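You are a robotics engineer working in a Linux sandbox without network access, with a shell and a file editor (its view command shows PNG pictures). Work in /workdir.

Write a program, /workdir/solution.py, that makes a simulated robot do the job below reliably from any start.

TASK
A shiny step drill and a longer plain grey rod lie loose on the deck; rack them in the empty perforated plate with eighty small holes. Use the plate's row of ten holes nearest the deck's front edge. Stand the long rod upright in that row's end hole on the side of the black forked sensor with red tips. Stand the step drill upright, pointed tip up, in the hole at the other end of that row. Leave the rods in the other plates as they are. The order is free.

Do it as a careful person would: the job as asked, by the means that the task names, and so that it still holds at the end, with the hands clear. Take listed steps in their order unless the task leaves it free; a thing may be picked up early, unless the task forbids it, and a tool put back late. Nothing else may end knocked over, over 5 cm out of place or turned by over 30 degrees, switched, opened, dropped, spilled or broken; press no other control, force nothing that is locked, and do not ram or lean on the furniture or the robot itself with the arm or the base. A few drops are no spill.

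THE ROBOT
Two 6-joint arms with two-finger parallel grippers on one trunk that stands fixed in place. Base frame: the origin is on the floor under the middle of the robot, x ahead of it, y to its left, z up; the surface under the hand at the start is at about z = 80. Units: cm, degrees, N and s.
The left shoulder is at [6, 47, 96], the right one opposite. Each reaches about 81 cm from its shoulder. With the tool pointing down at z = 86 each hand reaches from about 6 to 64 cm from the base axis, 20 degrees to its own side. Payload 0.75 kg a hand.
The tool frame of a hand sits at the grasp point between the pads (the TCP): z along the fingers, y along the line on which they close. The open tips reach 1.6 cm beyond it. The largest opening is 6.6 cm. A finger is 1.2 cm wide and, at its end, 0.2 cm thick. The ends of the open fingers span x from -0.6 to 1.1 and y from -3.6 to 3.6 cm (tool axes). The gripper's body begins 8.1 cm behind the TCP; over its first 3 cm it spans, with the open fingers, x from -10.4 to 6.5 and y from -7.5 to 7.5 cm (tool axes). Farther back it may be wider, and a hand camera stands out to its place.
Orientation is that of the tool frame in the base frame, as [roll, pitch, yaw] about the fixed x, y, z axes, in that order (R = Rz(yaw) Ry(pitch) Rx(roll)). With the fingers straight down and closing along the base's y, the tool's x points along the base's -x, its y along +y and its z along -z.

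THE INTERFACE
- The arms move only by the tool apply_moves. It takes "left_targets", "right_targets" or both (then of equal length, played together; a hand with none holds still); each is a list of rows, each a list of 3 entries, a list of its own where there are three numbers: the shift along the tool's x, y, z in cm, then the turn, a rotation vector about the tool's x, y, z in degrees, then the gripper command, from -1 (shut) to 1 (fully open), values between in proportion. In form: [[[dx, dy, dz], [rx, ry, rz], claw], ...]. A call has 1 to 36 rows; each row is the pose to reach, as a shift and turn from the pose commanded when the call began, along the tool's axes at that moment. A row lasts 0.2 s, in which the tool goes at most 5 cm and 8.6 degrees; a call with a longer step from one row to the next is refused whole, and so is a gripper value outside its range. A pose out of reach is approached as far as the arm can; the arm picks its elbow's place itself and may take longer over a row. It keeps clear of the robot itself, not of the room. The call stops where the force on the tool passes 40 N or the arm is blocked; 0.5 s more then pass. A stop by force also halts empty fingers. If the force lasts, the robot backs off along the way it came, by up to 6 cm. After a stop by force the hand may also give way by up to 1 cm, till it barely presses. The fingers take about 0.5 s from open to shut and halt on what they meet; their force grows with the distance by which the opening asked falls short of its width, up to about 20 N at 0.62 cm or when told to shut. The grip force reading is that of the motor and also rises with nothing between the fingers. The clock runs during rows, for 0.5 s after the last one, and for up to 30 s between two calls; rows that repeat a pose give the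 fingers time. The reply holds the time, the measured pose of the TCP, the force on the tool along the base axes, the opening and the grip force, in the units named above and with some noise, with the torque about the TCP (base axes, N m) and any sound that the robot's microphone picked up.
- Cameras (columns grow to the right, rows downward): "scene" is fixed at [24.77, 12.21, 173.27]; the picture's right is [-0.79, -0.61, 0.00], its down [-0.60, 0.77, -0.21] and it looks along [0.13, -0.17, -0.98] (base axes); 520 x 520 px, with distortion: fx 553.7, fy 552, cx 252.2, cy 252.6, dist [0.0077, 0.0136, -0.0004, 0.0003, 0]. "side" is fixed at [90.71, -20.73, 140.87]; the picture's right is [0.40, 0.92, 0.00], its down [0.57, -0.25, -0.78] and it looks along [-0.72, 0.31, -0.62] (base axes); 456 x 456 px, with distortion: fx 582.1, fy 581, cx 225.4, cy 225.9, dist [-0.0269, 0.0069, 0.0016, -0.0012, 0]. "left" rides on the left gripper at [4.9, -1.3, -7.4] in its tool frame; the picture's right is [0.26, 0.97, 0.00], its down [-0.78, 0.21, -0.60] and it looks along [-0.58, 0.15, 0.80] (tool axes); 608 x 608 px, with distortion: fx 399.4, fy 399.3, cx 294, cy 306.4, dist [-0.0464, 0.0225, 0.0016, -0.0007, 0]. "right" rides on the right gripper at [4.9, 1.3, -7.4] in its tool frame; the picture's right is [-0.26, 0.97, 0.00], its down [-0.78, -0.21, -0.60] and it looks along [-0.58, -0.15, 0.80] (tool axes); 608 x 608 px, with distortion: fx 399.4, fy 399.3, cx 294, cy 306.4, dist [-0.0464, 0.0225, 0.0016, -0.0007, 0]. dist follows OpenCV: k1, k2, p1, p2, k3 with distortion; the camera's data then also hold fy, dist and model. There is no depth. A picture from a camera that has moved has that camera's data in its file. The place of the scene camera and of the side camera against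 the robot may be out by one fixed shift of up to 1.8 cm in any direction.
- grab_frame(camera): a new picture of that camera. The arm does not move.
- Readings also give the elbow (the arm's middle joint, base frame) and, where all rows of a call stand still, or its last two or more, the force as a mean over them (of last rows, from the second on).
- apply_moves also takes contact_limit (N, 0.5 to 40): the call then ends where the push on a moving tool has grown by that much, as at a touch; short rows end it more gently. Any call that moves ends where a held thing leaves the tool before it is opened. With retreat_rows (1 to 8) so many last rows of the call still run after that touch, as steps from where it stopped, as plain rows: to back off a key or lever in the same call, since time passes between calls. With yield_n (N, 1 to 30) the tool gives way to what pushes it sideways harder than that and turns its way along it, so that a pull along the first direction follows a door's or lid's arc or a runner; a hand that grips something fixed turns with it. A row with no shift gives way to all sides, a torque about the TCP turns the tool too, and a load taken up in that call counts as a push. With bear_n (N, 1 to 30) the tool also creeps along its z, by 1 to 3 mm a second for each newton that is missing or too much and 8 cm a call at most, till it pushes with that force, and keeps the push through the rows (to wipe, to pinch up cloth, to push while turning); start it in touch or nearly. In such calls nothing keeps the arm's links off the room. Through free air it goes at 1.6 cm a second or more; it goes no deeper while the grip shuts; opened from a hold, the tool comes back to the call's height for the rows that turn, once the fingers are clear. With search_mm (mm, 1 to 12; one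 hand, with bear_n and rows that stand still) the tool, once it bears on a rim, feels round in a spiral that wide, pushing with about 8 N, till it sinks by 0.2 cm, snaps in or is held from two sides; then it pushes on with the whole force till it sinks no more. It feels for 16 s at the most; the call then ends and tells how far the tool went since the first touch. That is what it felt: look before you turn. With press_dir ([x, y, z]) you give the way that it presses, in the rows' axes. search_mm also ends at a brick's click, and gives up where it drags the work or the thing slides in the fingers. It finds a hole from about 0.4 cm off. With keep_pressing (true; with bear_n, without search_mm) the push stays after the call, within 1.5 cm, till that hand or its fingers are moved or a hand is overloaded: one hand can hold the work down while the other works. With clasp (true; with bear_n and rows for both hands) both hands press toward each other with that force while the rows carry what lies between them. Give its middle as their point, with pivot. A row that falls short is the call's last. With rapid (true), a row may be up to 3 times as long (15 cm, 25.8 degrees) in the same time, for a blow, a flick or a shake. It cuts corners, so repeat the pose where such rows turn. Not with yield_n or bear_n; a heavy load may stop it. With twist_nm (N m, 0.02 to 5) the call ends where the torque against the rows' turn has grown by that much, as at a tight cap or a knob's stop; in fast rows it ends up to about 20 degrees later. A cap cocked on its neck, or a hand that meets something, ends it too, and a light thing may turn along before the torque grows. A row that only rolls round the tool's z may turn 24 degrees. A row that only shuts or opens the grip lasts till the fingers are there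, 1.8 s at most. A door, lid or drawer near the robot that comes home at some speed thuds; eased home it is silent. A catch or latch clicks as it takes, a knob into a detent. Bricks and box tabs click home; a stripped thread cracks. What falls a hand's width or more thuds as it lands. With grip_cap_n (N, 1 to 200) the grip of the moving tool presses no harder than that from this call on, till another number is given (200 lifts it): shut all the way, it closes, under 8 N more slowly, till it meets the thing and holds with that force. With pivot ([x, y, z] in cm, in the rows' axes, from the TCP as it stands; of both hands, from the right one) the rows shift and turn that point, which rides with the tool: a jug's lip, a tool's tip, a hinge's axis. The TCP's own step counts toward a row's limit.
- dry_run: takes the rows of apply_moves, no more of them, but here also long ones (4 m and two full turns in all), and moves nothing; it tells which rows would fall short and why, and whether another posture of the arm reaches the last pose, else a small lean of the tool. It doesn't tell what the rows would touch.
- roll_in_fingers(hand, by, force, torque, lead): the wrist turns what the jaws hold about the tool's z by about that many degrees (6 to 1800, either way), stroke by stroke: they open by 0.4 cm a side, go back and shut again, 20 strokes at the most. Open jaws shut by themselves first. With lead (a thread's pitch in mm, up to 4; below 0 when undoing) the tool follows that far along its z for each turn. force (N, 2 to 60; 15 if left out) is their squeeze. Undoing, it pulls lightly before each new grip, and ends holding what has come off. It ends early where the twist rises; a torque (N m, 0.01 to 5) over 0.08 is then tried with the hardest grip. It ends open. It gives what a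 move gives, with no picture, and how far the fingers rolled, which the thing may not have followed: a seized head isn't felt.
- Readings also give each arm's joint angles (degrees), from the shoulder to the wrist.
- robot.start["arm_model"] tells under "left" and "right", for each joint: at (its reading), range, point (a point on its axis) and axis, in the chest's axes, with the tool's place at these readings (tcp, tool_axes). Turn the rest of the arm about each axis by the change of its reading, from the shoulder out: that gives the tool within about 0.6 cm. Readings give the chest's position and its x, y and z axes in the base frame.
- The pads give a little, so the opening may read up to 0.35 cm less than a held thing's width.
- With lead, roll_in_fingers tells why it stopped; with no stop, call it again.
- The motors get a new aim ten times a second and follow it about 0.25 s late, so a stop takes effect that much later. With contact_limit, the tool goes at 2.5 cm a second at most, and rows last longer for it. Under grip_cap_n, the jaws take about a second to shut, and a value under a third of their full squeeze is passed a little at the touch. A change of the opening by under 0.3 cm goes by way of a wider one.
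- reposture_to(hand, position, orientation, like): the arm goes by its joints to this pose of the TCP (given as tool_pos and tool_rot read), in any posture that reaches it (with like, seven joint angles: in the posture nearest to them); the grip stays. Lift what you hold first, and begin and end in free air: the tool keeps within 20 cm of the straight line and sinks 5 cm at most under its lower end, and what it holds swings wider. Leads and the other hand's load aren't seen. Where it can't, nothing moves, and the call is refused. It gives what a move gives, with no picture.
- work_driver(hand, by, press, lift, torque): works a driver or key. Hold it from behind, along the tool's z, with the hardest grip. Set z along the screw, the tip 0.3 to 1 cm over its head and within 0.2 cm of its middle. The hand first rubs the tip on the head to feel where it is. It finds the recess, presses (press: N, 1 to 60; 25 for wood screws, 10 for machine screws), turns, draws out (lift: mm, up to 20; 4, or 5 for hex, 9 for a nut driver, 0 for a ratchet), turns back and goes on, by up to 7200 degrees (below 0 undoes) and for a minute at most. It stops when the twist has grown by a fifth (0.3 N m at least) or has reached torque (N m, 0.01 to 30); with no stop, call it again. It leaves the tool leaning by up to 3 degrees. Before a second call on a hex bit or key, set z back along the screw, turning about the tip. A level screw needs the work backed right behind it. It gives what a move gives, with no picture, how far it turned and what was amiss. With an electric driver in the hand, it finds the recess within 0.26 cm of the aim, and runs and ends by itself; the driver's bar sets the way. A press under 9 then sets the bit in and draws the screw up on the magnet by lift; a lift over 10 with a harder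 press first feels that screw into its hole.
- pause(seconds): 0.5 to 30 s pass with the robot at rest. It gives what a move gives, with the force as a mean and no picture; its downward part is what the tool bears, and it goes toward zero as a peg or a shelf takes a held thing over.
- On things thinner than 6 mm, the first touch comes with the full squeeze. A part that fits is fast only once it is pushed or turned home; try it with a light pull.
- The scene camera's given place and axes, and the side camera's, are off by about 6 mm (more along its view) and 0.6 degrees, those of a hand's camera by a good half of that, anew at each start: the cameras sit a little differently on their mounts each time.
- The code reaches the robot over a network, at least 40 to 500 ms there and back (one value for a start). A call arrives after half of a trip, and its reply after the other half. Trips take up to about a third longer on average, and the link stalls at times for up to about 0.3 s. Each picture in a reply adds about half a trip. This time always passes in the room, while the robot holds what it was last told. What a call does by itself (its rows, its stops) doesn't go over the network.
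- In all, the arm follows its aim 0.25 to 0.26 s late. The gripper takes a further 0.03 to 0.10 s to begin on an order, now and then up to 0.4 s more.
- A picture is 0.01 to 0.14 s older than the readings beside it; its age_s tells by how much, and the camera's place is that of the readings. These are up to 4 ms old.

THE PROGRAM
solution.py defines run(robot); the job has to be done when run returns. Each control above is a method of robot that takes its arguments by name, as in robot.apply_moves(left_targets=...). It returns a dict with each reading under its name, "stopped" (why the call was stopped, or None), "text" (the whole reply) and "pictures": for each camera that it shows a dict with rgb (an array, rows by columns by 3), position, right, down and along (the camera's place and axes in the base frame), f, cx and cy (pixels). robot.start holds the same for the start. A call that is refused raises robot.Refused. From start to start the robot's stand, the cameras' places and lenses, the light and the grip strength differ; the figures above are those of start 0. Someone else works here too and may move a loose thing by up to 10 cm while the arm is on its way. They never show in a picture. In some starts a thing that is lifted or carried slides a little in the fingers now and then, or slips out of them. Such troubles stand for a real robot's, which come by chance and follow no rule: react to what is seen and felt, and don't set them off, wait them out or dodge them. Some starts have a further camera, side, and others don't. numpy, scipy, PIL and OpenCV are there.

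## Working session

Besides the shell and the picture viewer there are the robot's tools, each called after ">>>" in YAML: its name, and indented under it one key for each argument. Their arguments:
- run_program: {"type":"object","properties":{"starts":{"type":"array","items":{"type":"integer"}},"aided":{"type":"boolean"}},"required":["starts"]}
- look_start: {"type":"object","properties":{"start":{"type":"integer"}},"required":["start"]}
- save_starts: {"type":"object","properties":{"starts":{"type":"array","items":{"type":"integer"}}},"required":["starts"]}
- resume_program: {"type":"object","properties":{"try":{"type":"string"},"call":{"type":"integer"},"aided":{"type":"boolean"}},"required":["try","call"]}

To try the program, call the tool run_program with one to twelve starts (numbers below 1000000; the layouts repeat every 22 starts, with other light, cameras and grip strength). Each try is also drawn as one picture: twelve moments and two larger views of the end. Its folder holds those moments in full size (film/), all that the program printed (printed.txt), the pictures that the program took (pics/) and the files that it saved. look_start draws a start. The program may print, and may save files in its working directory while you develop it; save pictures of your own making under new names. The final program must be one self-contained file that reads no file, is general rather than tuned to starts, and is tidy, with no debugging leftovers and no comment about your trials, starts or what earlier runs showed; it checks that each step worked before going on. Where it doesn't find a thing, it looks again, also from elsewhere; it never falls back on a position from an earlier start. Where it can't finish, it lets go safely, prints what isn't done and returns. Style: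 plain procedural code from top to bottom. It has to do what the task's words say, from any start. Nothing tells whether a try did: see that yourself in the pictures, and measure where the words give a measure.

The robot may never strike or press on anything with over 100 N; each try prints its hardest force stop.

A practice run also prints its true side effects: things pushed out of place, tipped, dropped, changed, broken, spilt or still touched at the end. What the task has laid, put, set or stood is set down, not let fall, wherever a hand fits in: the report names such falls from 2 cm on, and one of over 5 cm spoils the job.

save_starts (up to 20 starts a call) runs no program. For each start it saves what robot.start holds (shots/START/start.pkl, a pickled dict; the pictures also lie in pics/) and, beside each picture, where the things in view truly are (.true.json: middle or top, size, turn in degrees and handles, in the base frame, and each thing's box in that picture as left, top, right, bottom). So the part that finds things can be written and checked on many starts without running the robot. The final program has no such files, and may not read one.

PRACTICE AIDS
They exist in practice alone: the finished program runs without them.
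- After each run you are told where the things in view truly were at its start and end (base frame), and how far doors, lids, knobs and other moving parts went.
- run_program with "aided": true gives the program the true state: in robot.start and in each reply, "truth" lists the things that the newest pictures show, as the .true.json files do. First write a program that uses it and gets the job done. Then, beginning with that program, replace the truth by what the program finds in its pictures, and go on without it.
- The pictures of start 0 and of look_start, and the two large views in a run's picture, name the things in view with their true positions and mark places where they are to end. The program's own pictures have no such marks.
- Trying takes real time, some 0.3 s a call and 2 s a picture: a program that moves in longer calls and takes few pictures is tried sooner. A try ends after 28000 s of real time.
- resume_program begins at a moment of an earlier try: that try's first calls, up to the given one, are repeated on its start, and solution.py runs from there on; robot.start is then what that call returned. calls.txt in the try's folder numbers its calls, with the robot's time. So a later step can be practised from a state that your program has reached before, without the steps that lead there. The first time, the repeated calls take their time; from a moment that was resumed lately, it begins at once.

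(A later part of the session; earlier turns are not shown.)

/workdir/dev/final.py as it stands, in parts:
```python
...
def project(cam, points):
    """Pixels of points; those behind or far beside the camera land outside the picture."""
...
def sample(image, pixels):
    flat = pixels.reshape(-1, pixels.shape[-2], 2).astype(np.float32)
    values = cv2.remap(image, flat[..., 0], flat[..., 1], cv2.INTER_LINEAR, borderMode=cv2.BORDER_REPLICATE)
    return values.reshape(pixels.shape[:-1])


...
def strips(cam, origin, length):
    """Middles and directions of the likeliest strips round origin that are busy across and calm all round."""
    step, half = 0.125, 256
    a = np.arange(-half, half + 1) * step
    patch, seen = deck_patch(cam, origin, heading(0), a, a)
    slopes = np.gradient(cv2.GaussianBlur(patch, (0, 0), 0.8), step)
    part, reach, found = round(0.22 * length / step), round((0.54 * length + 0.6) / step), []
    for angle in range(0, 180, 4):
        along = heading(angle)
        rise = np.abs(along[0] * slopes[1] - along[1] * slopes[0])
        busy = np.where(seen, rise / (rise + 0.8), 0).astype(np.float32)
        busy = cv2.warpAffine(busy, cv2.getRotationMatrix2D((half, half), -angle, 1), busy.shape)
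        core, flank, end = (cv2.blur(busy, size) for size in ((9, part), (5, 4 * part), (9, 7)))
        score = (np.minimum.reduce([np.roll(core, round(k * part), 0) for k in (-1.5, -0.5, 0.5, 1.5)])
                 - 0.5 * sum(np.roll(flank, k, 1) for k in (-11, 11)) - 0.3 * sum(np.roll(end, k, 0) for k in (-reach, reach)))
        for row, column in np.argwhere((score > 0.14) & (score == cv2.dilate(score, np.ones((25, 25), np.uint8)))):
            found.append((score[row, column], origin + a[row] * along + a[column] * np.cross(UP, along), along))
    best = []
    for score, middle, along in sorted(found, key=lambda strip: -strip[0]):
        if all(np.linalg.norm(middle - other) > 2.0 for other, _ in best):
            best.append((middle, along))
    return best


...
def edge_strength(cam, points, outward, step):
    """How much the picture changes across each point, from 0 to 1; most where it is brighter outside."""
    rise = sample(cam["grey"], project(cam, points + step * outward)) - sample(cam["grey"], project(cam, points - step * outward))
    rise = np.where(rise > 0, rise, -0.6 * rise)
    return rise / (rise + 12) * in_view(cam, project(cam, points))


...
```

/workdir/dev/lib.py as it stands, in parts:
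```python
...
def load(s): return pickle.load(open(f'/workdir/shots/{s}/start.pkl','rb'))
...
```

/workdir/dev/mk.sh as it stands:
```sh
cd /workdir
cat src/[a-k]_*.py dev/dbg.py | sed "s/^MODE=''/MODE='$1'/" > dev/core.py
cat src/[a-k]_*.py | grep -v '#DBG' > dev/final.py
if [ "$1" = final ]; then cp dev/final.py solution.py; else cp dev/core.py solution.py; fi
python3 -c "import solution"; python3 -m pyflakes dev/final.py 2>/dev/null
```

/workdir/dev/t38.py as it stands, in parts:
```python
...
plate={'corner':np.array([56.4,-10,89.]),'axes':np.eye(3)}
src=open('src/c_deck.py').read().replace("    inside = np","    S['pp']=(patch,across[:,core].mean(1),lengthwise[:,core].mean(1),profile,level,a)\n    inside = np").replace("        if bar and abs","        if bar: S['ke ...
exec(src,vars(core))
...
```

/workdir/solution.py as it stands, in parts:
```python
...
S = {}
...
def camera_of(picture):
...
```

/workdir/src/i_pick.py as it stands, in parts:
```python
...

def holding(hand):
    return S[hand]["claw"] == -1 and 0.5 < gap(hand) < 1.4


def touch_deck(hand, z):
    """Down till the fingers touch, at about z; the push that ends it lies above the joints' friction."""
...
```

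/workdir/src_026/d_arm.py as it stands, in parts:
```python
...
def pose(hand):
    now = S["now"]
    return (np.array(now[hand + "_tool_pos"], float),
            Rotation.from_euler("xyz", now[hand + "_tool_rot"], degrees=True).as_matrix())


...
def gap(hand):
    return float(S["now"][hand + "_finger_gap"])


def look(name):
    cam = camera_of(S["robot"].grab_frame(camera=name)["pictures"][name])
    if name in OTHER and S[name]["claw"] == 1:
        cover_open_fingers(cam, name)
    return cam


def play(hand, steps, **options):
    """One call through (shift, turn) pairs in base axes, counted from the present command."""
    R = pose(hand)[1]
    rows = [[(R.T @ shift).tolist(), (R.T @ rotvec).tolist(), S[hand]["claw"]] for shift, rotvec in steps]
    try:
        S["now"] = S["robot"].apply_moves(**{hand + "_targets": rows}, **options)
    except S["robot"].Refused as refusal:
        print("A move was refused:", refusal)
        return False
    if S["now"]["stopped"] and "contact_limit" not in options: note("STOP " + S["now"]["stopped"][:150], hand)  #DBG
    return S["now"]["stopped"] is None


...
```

```bash
cd /workdir && python3 - <<'E'
import re
p='src/c_deck.py'; s=open(p).read()
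a='''                 - 0.5 * sum(np.roll(flank, k, 1) for k in (-11, 11)) - 0.3 * sum(np.roll(end, k, 0) for k in (-reach, reach)))'''
b='''                 - 0.5 * sum(np.roll(flank, k, 1) for k in (-11, 11))
                 - 0.3 * sum(np.roll(end, k, 0) for k in (-reach, reach)))'''
assert a in s; open(p,'w').write(s.replace(a,b))
p='src/f_rod.py'; s=open(p).read()
a='''    rise = sample(cam["grey"], project(cam, points + step * outward)) - sample(cam["grey"], project(cam, points - step * outward))
    rise = np.where(rise > 0, rise, -0.6 * rise)
'''
b='''    outside, inside = (sample(cam["grey"], project(cam, points + side * step * outward)) for side in (1, -1))
    rise = np.where(outside > inside, outside - inside, 0.6 * (inside - outside))
'''
assert a in s; open(p,'w').write(s.replace(a,b))
E
sed -i 's/; python3 -m pyflakes.*//' dev/mk.sh; sh dev/mk.sh final; cmp solution.py dev/final.py && wc -l solution.py && grep -n -A6 "^def edge_strength" solution.py
```

```text
1082 solution.py
492:def edge_strength(cam, points, outward, step):
493-    """How much the picture changes across each point, from 0 to 1; most where it is brighter outside."""
494-    outside, inside = (sample(cam["grey"], project(cam, points + side * step * outward)) for side in (1, -1))
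495-    rise = np.where(outside > inside, outside - inside, 0.6 * (inside - outside))
496-    return rise / (rise + 12) * in_view(cam, project(cam, points))
497-
498-
```

>>> run_program:
  starts: [1000,1001,1002,1003,1004,1005,1006,1007,1008,1009,1010,1011]
  aided: false

```text
start 1000: the program ran to its end; ended at 195 s after 150 calls; force stops 0; side effects: none; picture: runs/031_start1000/film.png
truly, at the start (base frame, cm): long carbide rod middle [30.6, 0.0, 80.5], turned -90.0 degrees; plate D row 1 hole 1 top [56.2, -1.8, 86.5], turned -89.0 degrees; step drill middle [32.4, -18.0, 80.5], turned -90.0 degrees; plate D row 1 hole 10 top [56.4, -17.2, 86.5], turned -89.0 degrees; green start button middle [48.6, -48.5, 85.0], slid to -0.0 (shut 0.0, open 0.4); black stop button middle [48.6, -53.5, 85.0], slid to -0.0 (shut 0.0, open 0.4); eighty-hole perforated plate middle [62.4, -9.4, 87.6], turned -89.0 degrees; blue count clear button middle [48.6, -58.5, 85.0], slid to -0.0 (shut 0.0, open 0.4); jaws drawer middle [40.2, 13.5, 68.7], slid to 0.0 (shut 0.0, open 42.0); thin carbide rod middle [78.6, -17.6, 90.7], turned -117.0 degrees; thin carbide rod middle [78.6, -15.9, 90.7], turned -154.0 degrees; thin carbide rod middle [78.6, -14.2, 90.7], turned 169.0 degrees; thin carbide rod middle [78.7, -12.5, 90.7], turned 132.0 degrees; thin carbide rod middle [78.7, -10.8, 90.7], turned 95.0 degrees
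truly, at the end (base frame, cm): long carbide rod middle [56.1, -1.9, 92.4], turned 63.0 degrees; plate D row 1 hole 1 top [56.1, -1.9, 86.5], turned -89.0 degrees; step drill middle [56.3, -17.4, 90.6], turned 127.0 degrees; plate D row 1 hole 10 top [56.3, -17.4, 86.5], turned -89.0 degrees; green start button middle [48.6, -48.5, 85.0], slid to -0.0 (shut 0.0, open 0.4); black stop button middle [48.6, -53.5, 85.0], slid to -0.0 (shut 0.0, open 0.4); blue count clear button middle [48.6, -58.5, 85.0], slid to -0.0 (shut 0.0, open 0.4)
truly, parts that move: green start button slides from 0 (shut) to 4 (open) mm: -0 at the start, -0 to -0 on the way, -0 at the end; black stop button slides from 0 (shut) to 4 (open) mm: -0 at the start, -0 to -0 on the way, -0 at the end; blue count clear button slides from 0 (shut) to 4 (open) mm: -0 at the start, -0 to -0 on the way, -0 at the end; jaws drawer slides from 0 (shut) to 420 (open) mm: 0 at the start, 0 to 0 on the way, 0 at the end; console emergency stop slides from 0 (shut) to 8 (open) mm: 0 at the start, 0 to 0 on the way, 0 at the end; collets drawer slides from 0 (shut) to 420 (open) mm: 0 at the start, 0 to 0 on the way, 0 at the end; narrow cupboard door turns from 0 (shut) to 100 (open) degrees: 0 at the start, 0 to 0 on the way, 0 at the end
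The drill stands in its hole.
The rod stands in its hole.

start 1001: the program ran to its end; ended at 202 s after 134 calls; force stops 0; side effects: none; picture: runs/031_start1001/film.png
truly, at the start (base frame, cm): long carbide rod middle [30.6, 5.0, 80.5], turned -90.0 degrees; plate D row 1 hole 1 top [56.2, 3.3, 86.5], turned -89.0 degrees; step drill middle [32.4, -13.0, 80.5], turned -90.0 degrees; plate D row 1 hole 10 top [56.4, -12.2, 86.5], turned -89.0 degrees; eighty-hole perforated plate middle [62.4, -4.4, 87.6], turned -89.0 degrees; jaws drawer middle [40.2, 18.5, 68.7], slid to 0.0 (shut 0.0, open 42.0); green start button middle [48.6, -43.5, 85.0], slid to -0.0 (shut 0.0, open 0.4); black stop button middle [48.6, -48.5, 85.0], slid to -0.0 (shut 0.0, open 0.4)
truly, at the end (base frame, cm): long carbide rod middle [56.1, 3.3, 92.4], turned 79.0 degrees; plate D row 1 hole 1 top [56.2, 3.3, 86.5], turned -89.0 degrees; step drill middle [56.4, -12.2, 90.6], turned 59.0 degrees; plate D row 1 hole 10 top [56.4, -12.2, 86.5], turned -89.0 degrees; green start button middle [48.6, -43.5, 85.0], slid to -0.0 (shut 0.0, open 0.4); black stop button middle [48.6, -48.5, 85.0], slid to -0.0 (shut 0.0, open 0.4); blue count clear button middle [48.6, -53.5, 85.0], slid to -0.0 (shut 0.0, open 0.4); cell light switch middle [48.2, -60.6, 85.2], turned to 90.0 degrees (shut 0.0, open 90.0); jaws drawer middle [40.2, 18.5, 68.7], slid to 0.0 (shut 0.0, open 42.0)
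truly, parts that move: jaws drawer slides from 0 (shut) to 420 (open) mm: 0 at the start, 0 to 0 on the way, 0 at the end; green start button slides from 0 (shut) to 4 (open) mm: -0 at the start, -0 to -0 on the way, -0 at the end; black stop button slides from 0 (shut) to 4 (open) mm: -0 at the start, -0 to -0 on the way, -0 at the end; blue count clear button slides from 0 (shut) to 4 (open) mm: -0 at the start, -0 to -0 on the way, -0 at the end; console emergency stop slides from 0 (shut) to 8 (open) mm: 0 at the start, 0 to 0 on the way, 0 at the end; cell light switch turns from 0 (shut) to 90 (open) degrees: 90 at the start, 90 to 90 on the way, 90 at the end; collets drawer slides from 0 (shut) to 420 (open) mm: 0 at the start, 0 to 0 on the way, 0 at the end; narrow cupboard door turns from 0 (shut) to 100 (open) degrees: 0 at the start, 0 to 0 on the way, 0 at the end
The drill stands in its hole.
The rod stands in its hole.

start 1002: the program ran to its end; ended at 218 s after 128 calls; force stops 0; side effects: none; picture: runs/031_start1002/film.png
truly, at the start (base frame, cm): long carbide rod middle [30.6, 10.0, 80.5], turned -90.0 degrees; plate D row 1 hole 1 top [56.2, 8.3, 86.5], turned -89.0 degrees; step drill middle [32.4, -8.0, 80.5], turned -90.0 degrees; plate D row 1 hole 10 top [56.4, -7.2, 86.5], turned -89.0 degrees; green start button middle [48.6, -38.5, 85.0], slid to -0.0 (shut 0.0, open 0.4); eighty-hole perforated plate middle [62.4, 0.6, 87.6], turned -89.0 degrees; jaws drawer middle [40.2, 23.5, 68.7], slid to 0.0 (shut 0.0, open 42.0)
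truly, at the end (base frame, cm): long carbide rod middle [56.1, 8.2, 92.4], turned 76.0 degrees; plate D row 1 hole 1 top [56.2, 8.3, 86.5], turned -89.0 degrees; step drill middle [56.4, -7.2, 90.6], turned 77.0 degrees; plate D row 1 hole 10 top [56.4, -7.2, 86.5], turned -89.0 degrees; green start button middle [48.6, -38.5, 85.0], slid to -0.0 (shut 0.0, open 0.4); cell light switch middle [48.2, -55.6, 85.2], turned to 90.0 degrees (shut 0.0, open 90.0); jaws drawer middle [40.2, 23.5, 68.7], slid to 0.0 (shut 0.0, open 42.0)
truly, parts that move: green start button slides from 0 (shut) to 4 (open) mm: -0 at the start, -0 to -0 on the way, -0 at the end; jaws drawer slides from 0 (shut) to 420 (open) mm: 0 at the start, 0 to 0 on the way, 0 at the end; console emergency stop slides from 0 (shut) to 8 (open) mm: 0 at the start, 0 to 0 on the way, 0 at the end; cell light switch turns from 0 (shut) to 90 (open) degrees: 90 at the start, 90 to 90 on the way, 90 at the end
The drill stands in its hole.
The rod stands in its hole.

start 1003: the program ran to its end; ended at 211 s after 159 calls; force stops 0; side effects: none; picture: runs/031_start1003/film.png
truly, at the start (base frame, cm): long carbide rod middle [30.6, 0.0, 80.5], turned -90.0 degrees; plate D row 1 hole 1 top [56.2, -1.8, 86.5], turned -89.0 degrees; step drill middle [32.4, -18.0, 80.5], turned -90.0 degrees; plate D row 1 hole 10 top [56.4, -17.2, 86.5], turned -89.0 degrees; jaws drawer middle [40.2, 13.5, 68.7], slid to 0.0 (shut 0.0, open 42.0); eighty-hole perforated plate middle [62.4, -9.4, 87.6], turned -89.0 degrees
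truly, at the end (base frame, cm): long carbide rod middle [56.2, -1.7, 92.4], turned 77.0 degrees; plate D row 1 hole 1 top [56.2, -1.7, 86.5], turned -89.0 degrees; step drill middle [56.4, -17.2, 90.6], turned 63.0 degrees; plate D row 1 hole 10 top [56.4, -17.2, 86.5], turned -89.0 degrees; black stop button middle [48.6, -53.5, 85.0], slid to -0.0 (shut 0.0, open 0.4); blue count clear button middle [48.6, -58.5, 85.0], slid to -0.0 (shut 0.0, open 0.4)
truly, parts that move: jaws drawer slides from 0 (shut) to 420 (open) mm: 0 at the start, 0 to 0 on the way, 0 at the end; blue count clear button slides from 0 (shut) to 4 (open) mm: -0 at the start, -0 to -0 on the way, -0 at the end; cell light switch turns from 0 (shut) to 90 (open) degrees: 90 at the start, 90 to 90 on the way, 90 at the end; green start button slides from 0 (shut) to 4 (open) mm: -0 at the start, -0 to -0 on the way, -0 at the end; black stop button slides from 0 (shut) to 4 (open) mm: -0 at the start, -0 to -0 on the way, -0 at the end; console emergency stop slides from 0 (shut) to 8 (open) mm: 0 at the start, 0 to 0 on the way, 0 at the end; collets drawer slides from 0 (shut) to 420 (open) mm: 0 at the start, 0 to 0 on the way, 0 at the end; narrow cupboard door turns from 0 (shut) to 100 (open) degrees: 0 at the start, 0 to 0 on the way, 0 at the end
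The drill stands in its hole.
The rod stands in its hole.

start 1004: the program ran to its end; ended at 253 s after 175 calls; force stops 0; side effects: none; picture: runs/031_start1004/film.png
truly, at the start (base frame, cm): long carbide rod middle [30.6, 5.0, 80.5], turned -90.0 degrees; plate D row 1 hole 1 top [56.2, 3.3, 86.5], turned -89.0 degrees; step drill middle [32.4, -13.0, 80.5], turned -90.0 degrees; plate D row 1 hole 10 top [56.4, -12.2, 86.5], turned -89.0 degrees; eighty-hole perforated plate middle [62.4, -4.4, 87.6], turned -89.0 degrees; jaws drawer middle [40.2, 18.5, 68.7], slid to 0.0 (shut 0.0, open 42.0)
truly, at the end (base frame, cm): long carbide rod middle [56.1, 3.3, 92.4], turned 53.0 degrees; plate D row 1 hole 1 top [56.2, 3.3, 86.5], turned -89.0 degrees; step drill middle [56.3, -12.2, 90.6], turned 62.0 degrees; plate D row 1 hole 10 top [56.4, -12.2, 86.5], turned -89.0 degrees; cell light switch middle [48.2, -60.6, 85.2], turned to 90.0 degrees (shut 0.0, open 90.0)
truly, parts that move: jaws drawer slides from 0 (shut) to 420 (open) mm: 0 at the start, 0 to 0 on the way, 0 at the end; console emergency stop slides from 0 (shut) to 8 (open) mm: 0 at the start, 0 to 0 on the way, 0 at the end; cell light switch turns from 0 (shut) to 90 (open) degrees: 90 at the start, 90 to 90 on the way, 90 at the end
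The drill stands in its hole.
The rod stands in its hole.

start 1005: the program ran to its end; ended at 214 s after 137 calls; force stops 0; side effects: none; picture: runs/031_start1005/film.png
truly, at the start (base frame, cm): long carbide rod middle [30.6, 10.0, 80.5], turned -90.0 degrees; plate D row 1 hole 1 top [56.2, 8.3, 86.5], turned -89.0 degrees; step drill middle [32.4, -8.0, 80.5], turned -90.0 degrees; plate D row 1 hole 10 top [56.4, -7.2, 86.5], turned -89.0 degrees; green start button middle [48.6, -38.5, 85.0], slid to -0.0 (shut 0.0, open 0.4); eighty-hole perforated plate middle [62.4, 0.6, 87.6], turned -89.0 degrees
truly, at the end (base frame, cm): long carbide rod middle [56.1, 8.3, 92.4], turned 83.0 degrees; plate D row 1 hole 1 top [56.2, 8.2, 86.5], turned -89.0 degrees; step drill middle [56.3, -7.2, 90.6], turned 77.0 degrees; plate D row 1 hole 10 top [56.4, -7.2, 86.5], turned -89.0 degrees; green start button middle [48.6, -38.5, 85.0], slid to -0.0 (shut 0.0, open 0.4); cell light switch middle [48.2, -55.6, 85.2], turned to 90.0 degrees (shut 0.0, open 90.0)
truly, parts that move: green start button slides from 0 (shut) to 4 (open) mm: -0 at the start, -0 to -0 on the way, -0 at the end; console emergency stop slides from 0 (shut) to 8 (open) mm: 0 at the start, 0 to 0 on the way, 0 at the end; jaws drawer slides from 0 (shut) to 420 (open) mm: 0 at the start, 0 to 0 on the way, 0 at the end; cell light switch turns from 0 (shut) to 90 (open) degrees: 90 at the start, 90 to 90 on the way, 90 at the end
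The drill stands in its hole.
The rod stands in its hole.

start 1006: the program ran to its end; ended at 232 s after 131 calls; force stops 0; side effects: none; picture: runs/031_start1006/film.png
truly, at the start (base frame, cm): long carbide rod middle [30.6, 0.0, 80.5], turned -90.0 degrees; plate D row 1 hole 1 top [56.2, -1.8, 86.5], turned -89.0 degrees; step drill middle [32.4, -18.0, 80.5], turned -90.0 degrees; plate D row 1 hole 10 top [56.4, -17.2, 86.5], turned -89.0 degrees; eighty-hole perforated plate middle [62.4, -9.4, 87.6], turned -89.0 degrees; jaws drawer middle [40.2, 13.5, 68.7], slid to 0.0 (shut 0.0, open 42.0)
truly, at the end (base frame, cm): long carbide rod middle [56.2, -1.7, 92.4], turned 68.0 degrees; plate D row 1 hole 1 top [56.2, -1.8, 86.5], turned -89.0 degrees; step drill middle [56.4, -17.2, 90.6], turned 85.0 degrees; plate D row 1 hole 10 top [56.4, -17.2, 86.5], turned -89.0 degrees; black stop button middle [48.6, -53.5, 85.0], slid to -0.0 (shut 0.0, open 0.4); blue count clear button middle [48.6, -58.5, 85.0], slid to -0.0 (shut 0.0, open 0.4)
truly, parts that move: jaws drawer slides from 0 (shut) to 420 (open) mm: 0 at the start, 0 to 0 on the way, 0 at the end; green start button slides from 0 (shut) to 4 (open) mm: -0 at the start, -0 to -0 on the way, -0 at the end; black stop button slides from 0 (shut) to 4 (open) mm: -0 at the start, -0 to -0 on the way, -0 at the end; blue count clear button slides from 0 (shut) to 4 (open) mm: -0 at the start, -0 to -0 on the way, -0 at the end; collets drawer slides from 0 (shut) to 420 (open) mm: 0 at the start, 0 to 0 on the way, 0 at the end
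The drill stands in its hole.
The rod stands in its hole.

start 1007: the program ran to its end; ended at 180 s after 135 calls; force stops 0; side effects: none; picture: runs/031_start1007/film.png
truly, at the start (base frame, cm): long carbide rod middle [30.6, 5.0, 80.5], turned -90.0 degrees; plate D row 1 hole 1 top [56.2, 3.3, 86.5], turned -89.0 degrees; step drill middle [32.4, -13.0, 80.5], turned -90.0 degrees; plate D row 1 hole 10 top [56.4, -12.2, 86.5], turned -89.0 degrees; eighty-hole perforated plate middle [62.4, -4.4, 87.6], turned -89.0 degrees; jaws drawer middle [40.2, 18.5, 68.7], slid to 0.0 (shut 0.0, open 42.0); green start button middle [48.6, -43.5, 85.0], slid to -0.0 (shut 0.0, open 0.4)
truly, at the end (base frame, cm): long carbide rod middle [56.1, 3.3, 92.4], turned 67.0 degrees; plate D row 1 hole 1 top [56.2, 3.3, 86.5], turned -89.0 degrees; step drill middle [56.4, -12.2, 90.6], turned 69.0 degrees; plate D row 1 hole 10 top [56.4, -12.2, 86.5], turned -89.0 degrees; green start button middle [48.6, -43.5, 85.0], slid to -0.0 (shut 0.0, open 0.4); black stop button middle [48.6, -48.5, 85.0], slid to -0.0 (shut 0.0, open 0.4); blue count clear button middle [48.6, -53.5, 85.0], slid to -0.0 (shut 0.0, open 0.4); console emergency stop middle [46.9, -65.0, 93.5], slid to 0.0 (shut 0.0, open 0.8); cell light switch middle [48.2, -60.6, 85.2], turned to 90.0 degrees (shut 0.0, open 90.0); jaws drawer middle [40.2, 18.5, 68.7], slid to 0.0 (shut 0.0, open 42.0)
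truly, parts that move: jaws drawer slides from 0 (shut) to 420 (open) mm: 0 at the start, 0 to 0 on the way, 0 at the end; green start button slides from 0 (shut) to 4 (open) mm: -0 at the start, -0 to -0 on the way, -0 at the end; console emergency stop slides from 0 (shut) to 8 (open) mm: 0 at the start, 0 to 0 on the way, 0 at the end; cell light switch turns from 0 (shut) to 90 (open) degrees: 90 at the start, 90 to 90 on the way, 90 at the end; narrow cupboard door turns from 0 (shut) to 100 (open) degrees: 0 at the start, 0 to 0 on the way, 0 at the end; black stop button slides from 0 (shut) to 4 (open) mm: -0 at the start, -0 to -0 on the way, -0 at the end; blue count clear button slides from 0 (shut) to 4 (open) mm: -0 at the start, -0 to -0 on the way, -0 at the end
The drill stands in its hole.
The rod stands in its hole.

start 1008: the program ran to its end; ended at 218 s after 144 calls; force stops 0; side effects: none; picture: runs/031_start1008/film.png
truly, at the start (base frame, cm): long carbide rod middle [30.6, 10.0, 80.5], turned -90.0 degrees; plate D row 1 hole 1 top [56.2, 8.3, 86.5], turned -89.0 degrees; step drill middle [32.4, -8.0, 80.5], turned -90.0 degrees; plate D row 1 hole 10 top [56.4, -7.2, 86.5], turned -89.0 degrees; eighty-hole perforated plate middle [62.4, 0.6, 87.6], turned -89.0 degrees; green start button middle [48.6, -38.5, 85.0], slid to -0.0 (shut 0.0, open 0.4); black stop button middle [48.6, -43.5, 85.0], slid to -0.0 (shut 0.0, open 0.4); jaws drawer middle [40.2, 23.5, 68.7], slid to 0.0 (shut 0.0, open 42.0); blue count clear button middle [48.6, -48.5, 85.0], slid to -0.0 (shut 0.0, open 0.4)
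truly, at the end (base frame, cm): long carbide rod middle [56.1, 8.3, 92.4], turned 83.0 degrees; plate D row 1 hole 1 top [56.2, 8.2, 86.5], turned -89.0 degrees; step drill middle [56.4, -7.3, 90.6], turned -32.0 degrees; plate D row 1 hole 10 top [56.4, -7.2, 86.5], turned -89.0 degrees; green start button middle [48.6, -38.5, 85.0], slid to -0.0 (shut 0.0, open 0.4); blue count clear button middle [48.6, -48.5, 85.0], slid to -0.0 (shut 0.0, open 0.4); console emergency stop middle [46.9, -60.0, 93.5], slid to 0.0 (shut 0.0, open 0.8); cell light switch middle [48.2, -55.6, 85.2], turned to 90.0 degrees (shut 0.0, open 90.0); jaws drawer middle [40.2, 23.5, 68.7], slid to 0.0 (shut 0.0, open 42.0); main switch middle [48.2, -63.1, 85.2], turned to 90.0 degrees (shut 0.0, open 90.0)
truly, parts that move: green start button slides from 0 (shut) to 4 (open) mm: -0 at the start, -0 to -0 on the way, -0 at the end; black stop button slides from 0 (shut) to 4 (open) mm: -0 at the start, -0 to -0 on the way, -0 at the end; jaws drawer slides from 0 (shut) to 420 (open) mm: 0 at the start, 0 to 0 on the way, 0 at the end; blue count clear button slides from 0 (shut) to 4 (open) mm: -0 at the start, -0 to -0 on the way, -0 at the end; console emergency stop slides from 0 (shut) to 8 (open) mm: 0 at the start, 0 to 0 on the way, 0 at the end; cell light switch turns from 0 (shut) to 90 (open) degrees: 90 at the start, 90 to 90 on the way, 90 at the end; main switch turns from 0 (shut) to 90 (open) degrees: 90 at the start, 90 to 90 on the way, 90 at the end; collets drawer slides from 0 (shut) to 420 (open) mm: 0 at the start, 0 to 0 on the way, 0 at the end
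The drill stands in its hole.
The rod stands in its hole.

start 1009: the program ran to its end; ended at 215 s after 142 calls; force stops 0; side effects: none; picture: runs/031_start1009/film.png
truly, at the start (base frame, cm): long carbide rod middle [30.6, 0.0, 80.5], turned -90.0 degrees; plate D row 1 hole 1 top [56.2, -1.8, 86.5], turned -89.0 degrees; step drill middle [32.4, -18.0, 80.5], turned -90.0 degrees; plate D row 1 hole 10 top [56.4, -17.2, 86.5], turned -89.0 degrees; eighty-hole perforated plate middle [62.4, -9.4, 87.6], turned -89.0 degrees; jaws drawer middle [40.2, 13.5, 68.7], slid to 0.0 (shut 0.0, open 42.0)
truly, at the end (base frame, cm): long carbide rod middle [56.2, -1.7, 92.4], turned 77.0 degrees; plate D row 1 hole 1 top [56.2, -1.8, 86.5], turned -89.0 degrees; step drill middle [56.4, -17.3, 90.6], turned -160.0 degrees; plate D row 1 hole 10 top [56.4, -17.2, 86.5], turned -89.0 degrees; green start button middle [48.6, -48.5, 85.0], slid to -0.0 (shut 0.0, open 0.4); black stop button middle [48.6, -53.5, 85.0], slid to -0.0 (shut 0.0, open 0.4); blue count clear button middle [48.6, -58.5, 85.0], slid to -0.0 (shut 0.0, open 0.4); console emergency stop middle [46.9, -70.0, 93.5], slid to 0.0 (shut 0.0, open 0.8)
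truly, parts that move: jaws drawer slides from 0 (shut) to 420 (open) mm: 0 at the start, 0 to 0 on the way, 0 at the end; green start button slides from 0 (shut) to 4 (open) mm: -0 at the start, -0 to -0 on the way, -0 at the end; console emergency stop slides from 0 (shut) to 8 (open) mm: 0 at the start, 0 to 0 on the way, 0 at the end; cell light switch turns from 0 (shut) to 90 (open) degrees: 90 at the start, 90 to 90 on the way, 90 at the end; black stop button slides from 0 (shut) to 4 (open) mm: -0 at the start, -0 to -0 on the way, -0 at the end; blue count clear button slides from 0 (shut) to 4 (open) mm: -0 at the start, -0 to -0 on the way, -0 at the end
The drill stands in its hole.
The rod stands in its hole.

start 1010: the program ran to its end; ended at 234 s after 133 calls; force stops 0; side effects: none; picture: runs/031_start1010/film.png
truly, at the start (base frame, cm): long carbide rod middle [30.6, 5.0, 80.5], turned -90.0 degrees; plate D row 1 hole 1 top [56.2, 3.2, 86.5], turned -89.0 degrees; step drill middle [32.4, -13.0, 80.5], turned -90.0 degrees; plate D row 1 hole 10 top [56.4, -12.2, 86.5], turned -89.0 degrees; jaws drawer middle [40.2, 18.5, 68.7], slid to 0.0 (shut 0.0, open 42.0); eighty-hole perforated plate middle [62.4, -4.4, 87.6], turned -89.0 degrees; green start button middle [48.6, -43.5, 85.0], slid to -0.0 (shut 0.0, open 0.4); black stop button middle [48.6, -48.5, 85.0], slid to -0.0 (shut 0.0, open 0.4)
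truly, at the end (base frame, cm): long carbide rod middle [56.2, 3.3, 92.4], turned 78.0 degrees; plate D row 1 hole 1 top [56.2, 3.2, 86.5], turned -89.0 degrees; step drill middle [56.4, -12.3, 90.6], turned 78.0 degrees; plate D row 1 hole 10 top [56.4, -12.2, 86.5], turned -89.0 degrees; green start button middle [48.6, -43.5, 85.0], slid to -0.0 (shut 0.0, open 0.4); black stop button middle [48.6, -48.5, 85.0], slid to -0.0 (shut 0.0, open 0.4); blue count clear button middle [48.6, -53.5, 85.0], slid to -0.0 (shut 0.0, open 0.4); cell light switch middle [48.1, -60.6, 85.2], turned to 90.0 degrees (shut 0.0, open 90.0); jaws drawer middle [40.2, 18.5, 68.7], slid to 0.0 (shut 0.0, open 42.0)
truly, parts that move: jaws drawer slides from 0 (shut) to 420 (open) mm: 0 at the start, 0 to 0 on the way, 0 at the end; green start button slides from 0 (shut) to 4 (open) mm: -0 at the start, -0 to -0 on the way, -0 at the end; black stop button slides from 0 (shut) to 4 (open) mm: -0 at the start, -0 to -0 on the way, -0 at the end; blue count clear button slides from 0 (shut) to 4 (open) mm: -0 at the start, -0 to -0 on the way, -0 at the end; cell light switch turns from 0 (shut) to 90 (open) degrees: 90 at the start, 90 to 90 on the way, 90 at the end; console emergency stop slides from 0 (shut) to 8 (open) mm: 0 at the start, 0 to 0 on the way, 0 at the end; narrow cupboard door turns from 0 (shut) to 100 (open) degrees: 0 at the start, 0 to 0 on the way, 0 at the end
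The drill stands in its hole.
The rod stands in its hole.

start 1011: the program ran to its end; ended at 254 s after 156 calls; force stops 0; side effects: none; picture: runs/031_start1011/film.png
truly, at the start (base frame, cm): long carbide rod middle [30.6, 5.0, 80.5], turned -90.0 degrees; plate D row 1 hole 1 top [56.2, 3.3, 86.5], turned -89.0 degrees; step drill middle [32.4, -13.0, 80.5], turned -90.0 degrees; plate D row 1 hole 10 top [56.4, -12.2, 86.5], turned -89.0 degrees; green start button middle [48.6, -43.5, 85.0], slid to -0.0 (shut 0.0, open 0.4); eighty-hole perforated plate middle [62.4, -4.4, 87.6], turned -89.0 degrees; jaws drawer middle [40.2, 18.5, 68.7], slid to 0.0 (shut 0.0, open 42.0)
truly, at the end (base frame, cm): long carbide rod middle [56.1, 3.3, 92.4], turned 56.0 degrees; plate D row 1 hole 1 top [56.2, 3.3, 86.5], turned -89.0 degrees; step drill middle [56.4, -12.3, 90.6], turned 92.0 degrees; plate D row 1 hole 10 top [56.4, -12.2, 86.5], turned -89.0 degrees; green start button middle [48.6, -43.5, 85.0], slid to -0.0 (shut 0.0, open 0.4); cell light switch middle [48.2, -60.6, 85.2], turned to 90.0 degrees (shut 0.0, open 90.0)
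truly, parts that move: green start button slides from 0 (shut) to 4 (open) mm: -0 at the start, -0 to -0 on the way, -0 at the end; jaws drawer slides from 0 (shut) to 420 (open) mm: 0 at the start, 0 to 0 on the way, 0 at the end; black stop button slides from 0 (shut) to 4 (open) mm: -0 at the start, -0 to -0 on the way, -0 at the end; console emergency stop slides from 0 (shut) to 8 (open) mm: 0 at the start, 0 to 0 on the way, 0 at the end; cell light switch turns from 0 (shut) to 90 (open) degrees: 90 at the start, 90 to 90 on the way, 90 at the end; blue count clear button slides from 0 (shut) to 4 (open) mm: -0 at the start, -0 to -0 on the way, -0 at the end
The drill stands in its hole.
The rod stands in its hole.
```

View /workdir/runs/031_start1004/film.png

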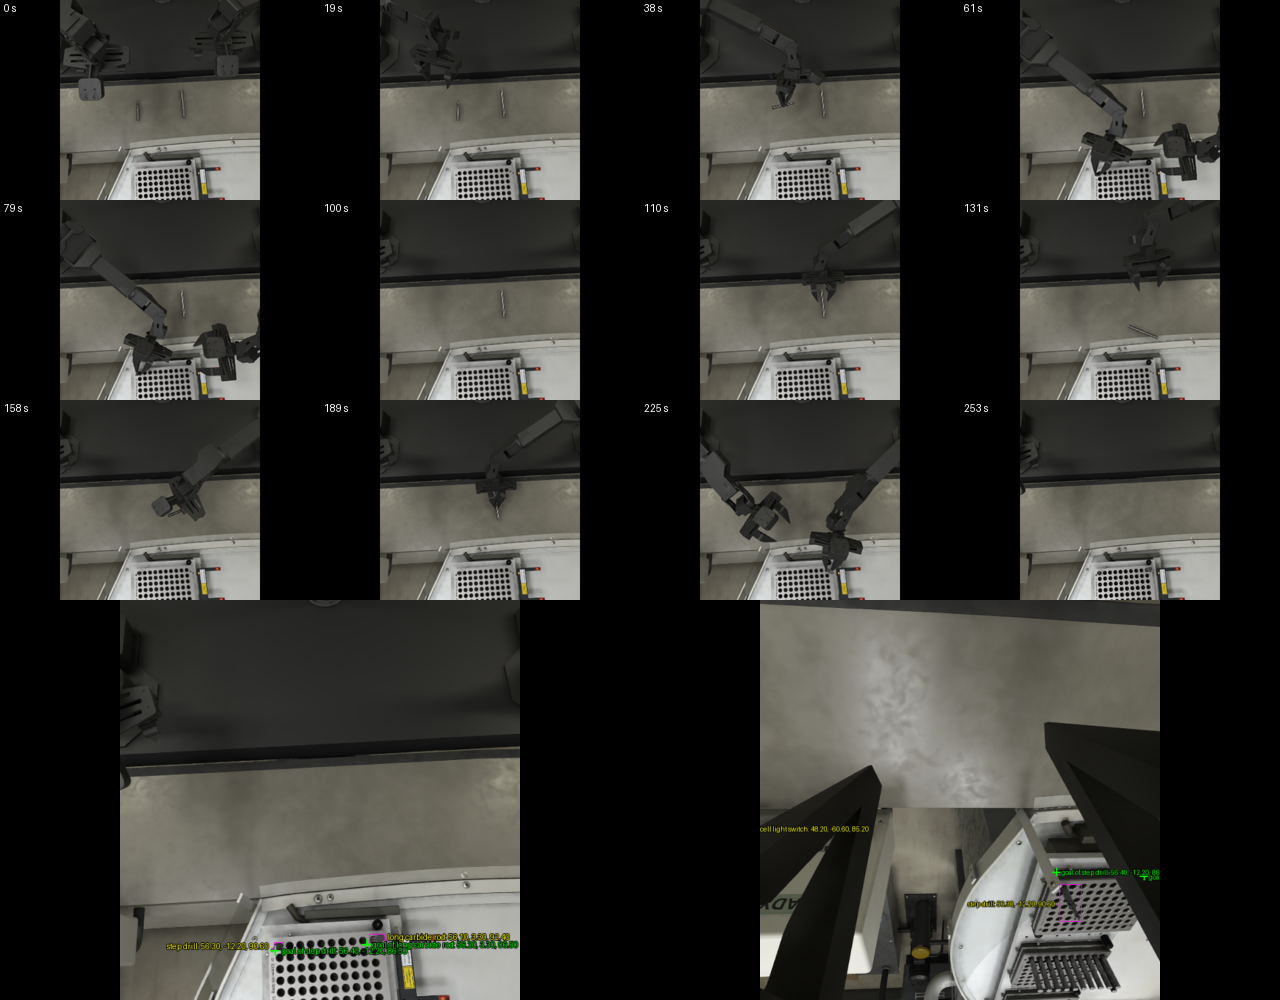

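```bash
cd /workdir && ls runs/031_start1004 runs/031_start1004/film; ls runs/031_start1004/pics | head -20; ls runs/031_start1004/pics | tail -8; python3 -c "
from PIL import Image
import glob
for f in sorted(glob.glob('runs/031_start1004/film/*'))[-3:]+['runs/031_start1004/film.png']: print(f,Image.open(f).size)"; cat runs/031_start1004/pics/$(ls runs/031_start1004/pics | grep json | tail -1)
```

```text
runs/031_start1004:
calls.txt
film
film.png
pics
printed.txt
solution.py

runs/031_start1004/film:
00_0s.png
01_19s.png
02_38s.png
03_61s.png
04_79s.png
05_100s.png
06_110s.png
07_131s.png
08_158s.png
09_189s.png
10_225s.png
11_253s.png
000_left.json
000_left.png
000_right.json
000_right.png
000_scene.json
000_scene.png
000_side.json
000_side.png
005_left.json
005_left.png
013_right.json
013_right.png
015_right.json
015_right.png
017_right.json
017_right.png
025_right.json
025_right.png
033_right.json
033_right.png
196_left.json
196_left.png
197_right.json
197_right.png
201_left.json
201_left.png
202_right.json
202_right.png
runs/031_start1004/film/09_189s.png (640, 400)
runs/031_start1004/film/10_225s.png (640, 400)
runs/031_start1004/film/11_253s.png (640, 400)
runs/031_start1004/film.png (1280, 1000)
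{"position": [37.28, -16.21, 100.21], "right": [-0.6729, 0.7182, 0.1768], "down": [0.2407, -0.0133, 0.9705], "along": [0.6994, 0.6957, -0.1639], "f": 399.4, "cx": 294.0, "cy": 306.4, "fy": 399.3, "dist": [-0.0464, 0.0225, 0.0016, -0.0007, 0], "model": "radial", "age_s": 0.03}
```

```bash
cd /workdir && cat > dev/ends.py <<'E'
import sys,glob,json,os,re
import numpy as np, cv2
sys.path.insert(0,'/workdir')
import solution as s
run=sys.argv[1]; tiles=[]
for d in sorted(glob.glob(f'runs/{run}_start*')):
    n=int(d.split('start')[1]); k=n%22
    y0=-5 if k==21 else [0,-10,-5][k%3]
    pics=[]
    for f in sorted(glob.glob(d+'/pics/*.json')):
        i,name=os.path.basename(f)[:-5].split('_')
        if name in('left','right') and int(i)>0: pics.append((int(i),name,f,json.load(open(f))))
    pair=[j for j in range(len(pics)-1) if pics[j][1]=='right' and pics[j+1][1]=='left' and pics[j+1][0]==pics[j][0]+1 and pics[j][3]['position'][0]>38]
    j=pair[-1]
    row=[]
    for (i,name,f,m),c in ((pics[j+1],(56.4,-7.2+y0,92)),(pics[-1],(56.2,8.3+y0,93.5))):
        m=dict(m,rgb=cv2.imread(f[:-5]+'.png')[...,::-1]); cam=s.camera_of(m)
        u,v=s.project(cam,np.array([c]))[0]
        im=cv2.getRectSubPix(np.ascontiguousarray(cam['rgb'][...,::-1]),(190,300),(float(u),float(v)))
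        row.append(im)
    t=np.hstack(row); cv2.putText(t,str(n),(4,16),0,0.55,(0,255,255),2); tiles.append(t)
    low=[(p[0],p[1]) for p in pics if p[3]['position'][2]<97.5 and p[3]['along'][2]<-0.8]
    print(n,y0,'close looks before a grip:',low)
while len(tiles)%4: tiles.append(0*tiles[0])
cv2.imwrite(f'pics/ends_{run}.png',np.vstack([np.hstack(tiles[i:i+4]) for i in range(0,len(tiles),4)]))
E
python3 dev/ends.py 031
```

```text
1000 -10 close looks before a grip: [(16, 'right'), (29, 'right'), (106, 'left')]
1001 -5 close looks before a grip: [(18, 'right'), (100, 'left')]
1002 0 close looks before a grip: [(17, 'right'), (91, 'left')]
1003 -10 close looks before a grip: [(19, 'right'), (95, 'left')]
1004 -5 close looks before a grip: [(17, 'right'), (98, 'left'), (121, 'left'), (145, 'left')]
1005 0 close looks before a grip: [(17, 'right'), (95, 'left'), (107, 'left')]
1006 -10 close looks before a grip: [(17, 'right'), (26, 'right'), (102, 'left')]
1007 -5 close looks before a grip: [(16, 'right'), (91, 'left'), (100, 'left')]
1008 0 close looks before a grip: [(15, 'right'), (28, 'right'), (101, 'left')]
1009 -10 close looks before a grip: [(17, 'right'), (29, 'right'), (110, 'left')]
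1010 -5 close looks before a grip: [(17, 'right'), (102, 'left')]
1011 -5 close looks before a grip: [(17, 'right'), (34, 'right'), (110, 'left'), (127, 'left')]
```

View /workdir/pics/ends_031.png

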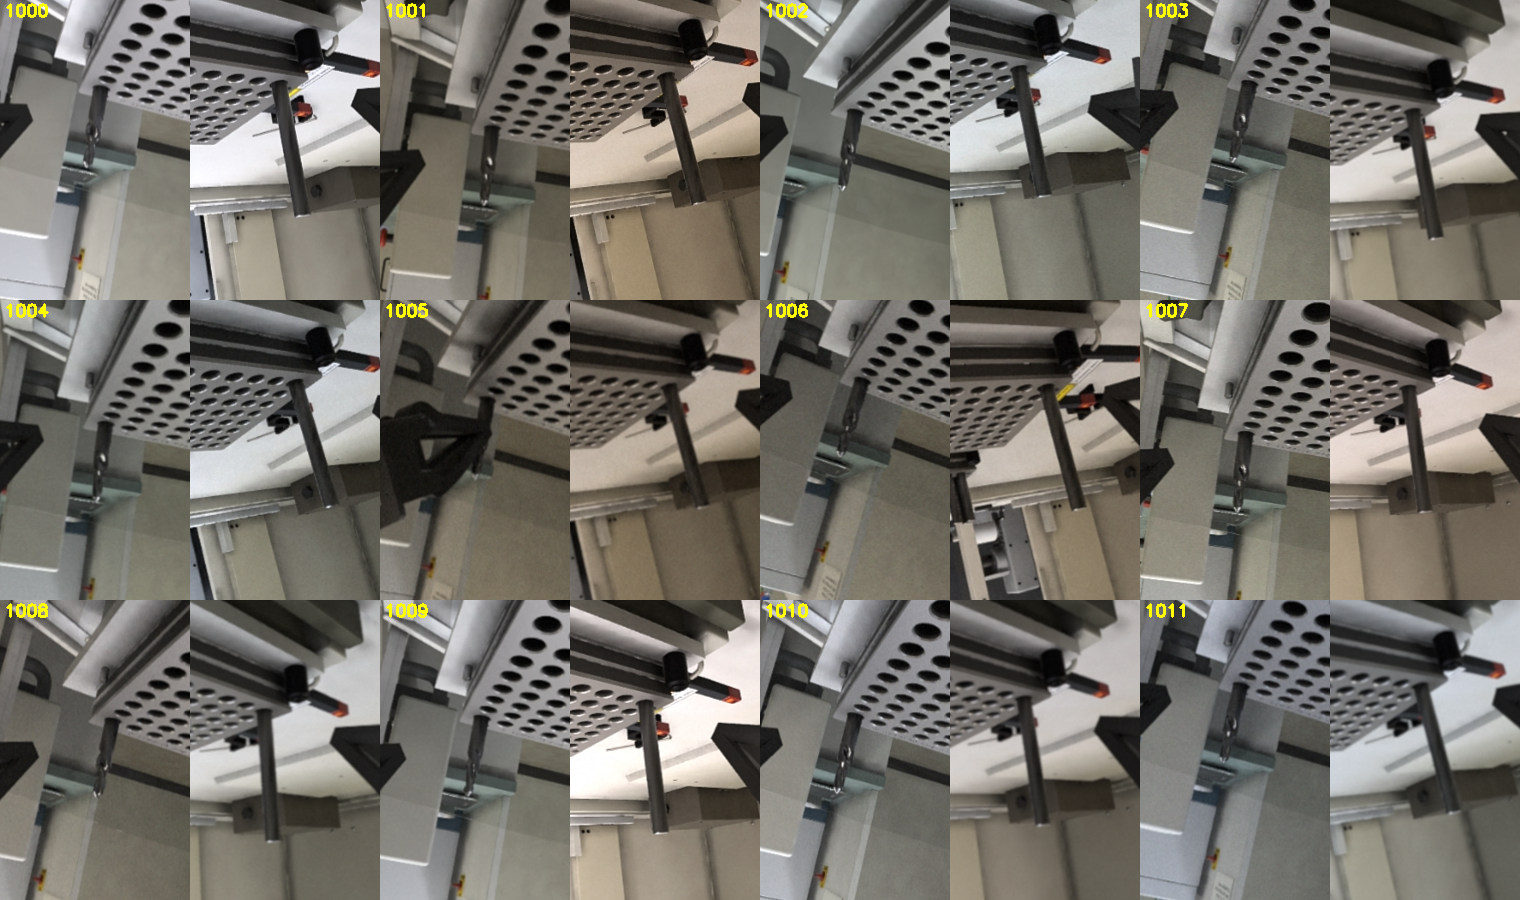

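```bash
cd /workdir && python3 - <<'E'
import glob,json,os
for d in sorted(glob.glob('runs/031_start*')):
    calls=[l.split() for l in open(d+'/calls.txt')]
    pics=[]
    for f in sorted(glob.glob(d+'/pics/*.json')):
        i,name=os.path.basename(f)[:-5].split('_')
        if int(i)>0: pics.append((int(i),name,json.load(open(f))))
    grabs=[(int(c[0]),float(c[1])) for c in calls if c[3]=='grab_frame']
    assert len(grabs)==len(pics),(len(grabs),len(pics))
    out=[]
    for (k,t),(i,name,m) in zip(grabs,pics):
        if m['along'][2]<-0.8: out.append('%s%d@%d/%.0fs z%.0f'%(name[0],i,k,t,m['position'][2]))
    print(d[-4:],' '.join(out))
E
grep -h "left the tool" runs/0*/notes.txt | wc -l
python3 - <<'E'
import glob
rows=[]
for f in sorted(glob.glob('/workdir/runs/0*/notes.txt')):
    shut=None; n=0
    for l in open(f):
        w=l.split()
        if len(w)<3: continue
        if w[2]=='shut': shut=float(w[1]); g=l.split('gap')[1].split()[0]
        if w[2]=='lifted' and 'gap 0.0' in l and shut and float(g)>0.5: rows.append((round(float(w[1])-shut,1),f.split('/')[3],'lift')); shut=None
        elif 'left the tool' in l and shut and float(w[1])-shut>3.6: rows.append((round(float(w[1])-shut,1),f.split('/')[3],l.split('|')[1][:28])); shut=None
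print(len(rows), sum(r[2]=='lift' for r in rows))
for r in rows:
    if r[2]!='lift': print(r)
E
```

```text
1000 r12@9/18s z112 r14@11/20s z102 r16@13/21s z94 r20@16/24s z101 r22@18/26s z112 r24@20/28s z112 r27@22/30s z102 r29@24/32s z95 r36@30/42s z100 l102@85/113s z112 l104@87/114s z102 l106@89/116s z94 l114@95/127s z99
1001 r13@10/21s z112 r15@12/23s z102 r18@14/25s z95 r25@20/36s z100 l95@78/122s z112 l98@80/124s z101 l100@82/126s z93 l107@88/137s z99
1002 r12@9/21s z112 r14@11/24s z102 r17@13/26s z94 r24@19/38s z100 l87@69/120s z112 l89@71/123s z102 l91@73/125s z94 l99@79/138s z100
1003 r14@11/21s z112 r16@13/23s z102 r19@15/25s z95 r26@21/36s z100 l91@75/107s z112 l93@77/109s z104 l95@79/111s z96 l103@85/122s z100
1004 r13@10/20s z112 r15@12/22s z103 r17@14/23s z95 r25@20/34s z100 l94@78/105s z112 l96@80/107s z102 l98@82/109s z94 l106@88/119s z99 l114@94/132s z111 l119@98/141s z101 l121@100/143s z95 l139@115/176s z112 l143@118/179s z102 l145@120/181s z95 l152@126/192s z99
1005 r12@9/20s z112 r14@11/23s z102 r17@13/25s z95 r24@19/36s z100 l90@72/116s z112 l93@74/118s z103 l95@76/121s z95 l99@79/124s z102 l101@81/126s z112 l105@84/130s z102 l107@86/132s z95 l114@92/144s z100
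1006 r12@9/22s z113 r14@11/24s z101 r17@13/27s z94 r20@16/31s z101 r24@19/35s z102 r26@21/37s z97 r35@27/50s z100 l96@76/136s z112 l100@79/140s z102 l102@81/142s z95 l110@87/155s z100
1007 r12@9/19s z112 r14@11/21s z101 r16@13/23s z94 r24@19/33s z100 l87@71/101s z112 l89@73/103s z101 l91@75/104s z94 l95@78/107s z100 l97@80/109s z100 l100@83/111s z97 l108@89/122s z100
1008 r11@8/20s z112 r13@10/22s z102 r15@12/24s z94 r19@15/27s z100 r21@17/29s z112 r24@19/32s z112 r26@21/35s z101 r28@23/37s z94 r36@29/48s z100 l97@79/121s z112 l99@81/123s z102 l101@83/126s z95 l109@89/137s z100
1009 r12@9/20s z113 r14@11/22s z101 r17@13/25s z94 r20@16/28s z101 r23@18/30s z112 r26@21/34s z101 r29@23/36s z94 r36@29/47s z100 l106@86/132s z112 l108@88/134s z102 l110@90/136s z94 l118@96/148s z98
1010 r12@9/22s z112 r14@11/25s z101 r17@13/27s z93 r25@19/40s z100 l97@77/139s z112 l100@79/142s z102 l102@81/144s z94 l109@87/157s z100
1011 r12@9/21s z112 r14@11/23s z103 r17@13/26s z95 r28@22/43s z111 r32@25/47s z102 r34@27/49s z95 r42@33/61s z100 l106@85/142s z112 l108@87/144s z102 l110@89/147s z95 l121@98/164s z111 l125@101/167s z102 l127@103/169s z95 l134@109/181s z100
41
49 43
(5.5, '013_start1', ' [32.02, 0.63, 93.05] F[ 0 2')
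(43.9, '013_start1', ' [55.5, -0.76, 95.37] F[-3 2')
(4.0, '016_start1', ' [30.77, 2.01, 90.68] F[-1 2')
(21.2, '016_start1', ' [30.51, 1.84, 90.14] F[-2 7')
(10.8, '016_start1', ' [35.02, -1.47, 99.3] F[ 0 5')
(7.2, '028_start112', ' [33.91, 8.33, 93.79] F[-3 5')
```

```bash
cd /workdir && python3 - <<'E'
p='src/d_arm.py'; s=open(p).read()
a='''    R = pose(hand)[1]
    rows = [[(R.T @ shift)'''
b='''    R, held = pose(hand)[1], holding(hand)
    rows = [[(R.T @ shift)'''
assert a in s; s=s.replace(a,b)
a='''    return S["now"]["stopped"] is None
'''
b='''    if held and not holding(hand):
        print(f"The piece slipped out of the {hand} hand.")
    return S["now"]["stopped"] is None
'''
assert a in s; s=s.replace(a,b)
h='''def holding(hand):
    return S[hand]["claw"] == -1 and 0.5 < gap(hand) < 1.4


'''
a='''def look(name):'''
assert a in s; s=s.replace(a,h+a)
open(p,'w').write(s)
p='src/i_pick.py'; s=open(p).read(); assert h in s; open(p,'w').write(s.replace(h,''))
E
sh dev/mk.sh final; diff runs/031_start1000/solution.py solution.py
```

```text
264a265,268
> def holding(hand):
>     return S[hand]["claw"] == -1 and 0.5 < gap(hand) < 1.4
> 
> 
274c278
<     R = pose(hand)[1]
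---
>     R, held = pose(hand)[1], holding(hand)
280a285,286
>     if held and not holding(hand):
>         print(f"The piece slipped out of the {hand} hand.")
781,784d786
< 
< def holding(hand):
<     return S[hand]["claw"] == -1 and 0.5 < gap(hand) < 1.4
< 
```

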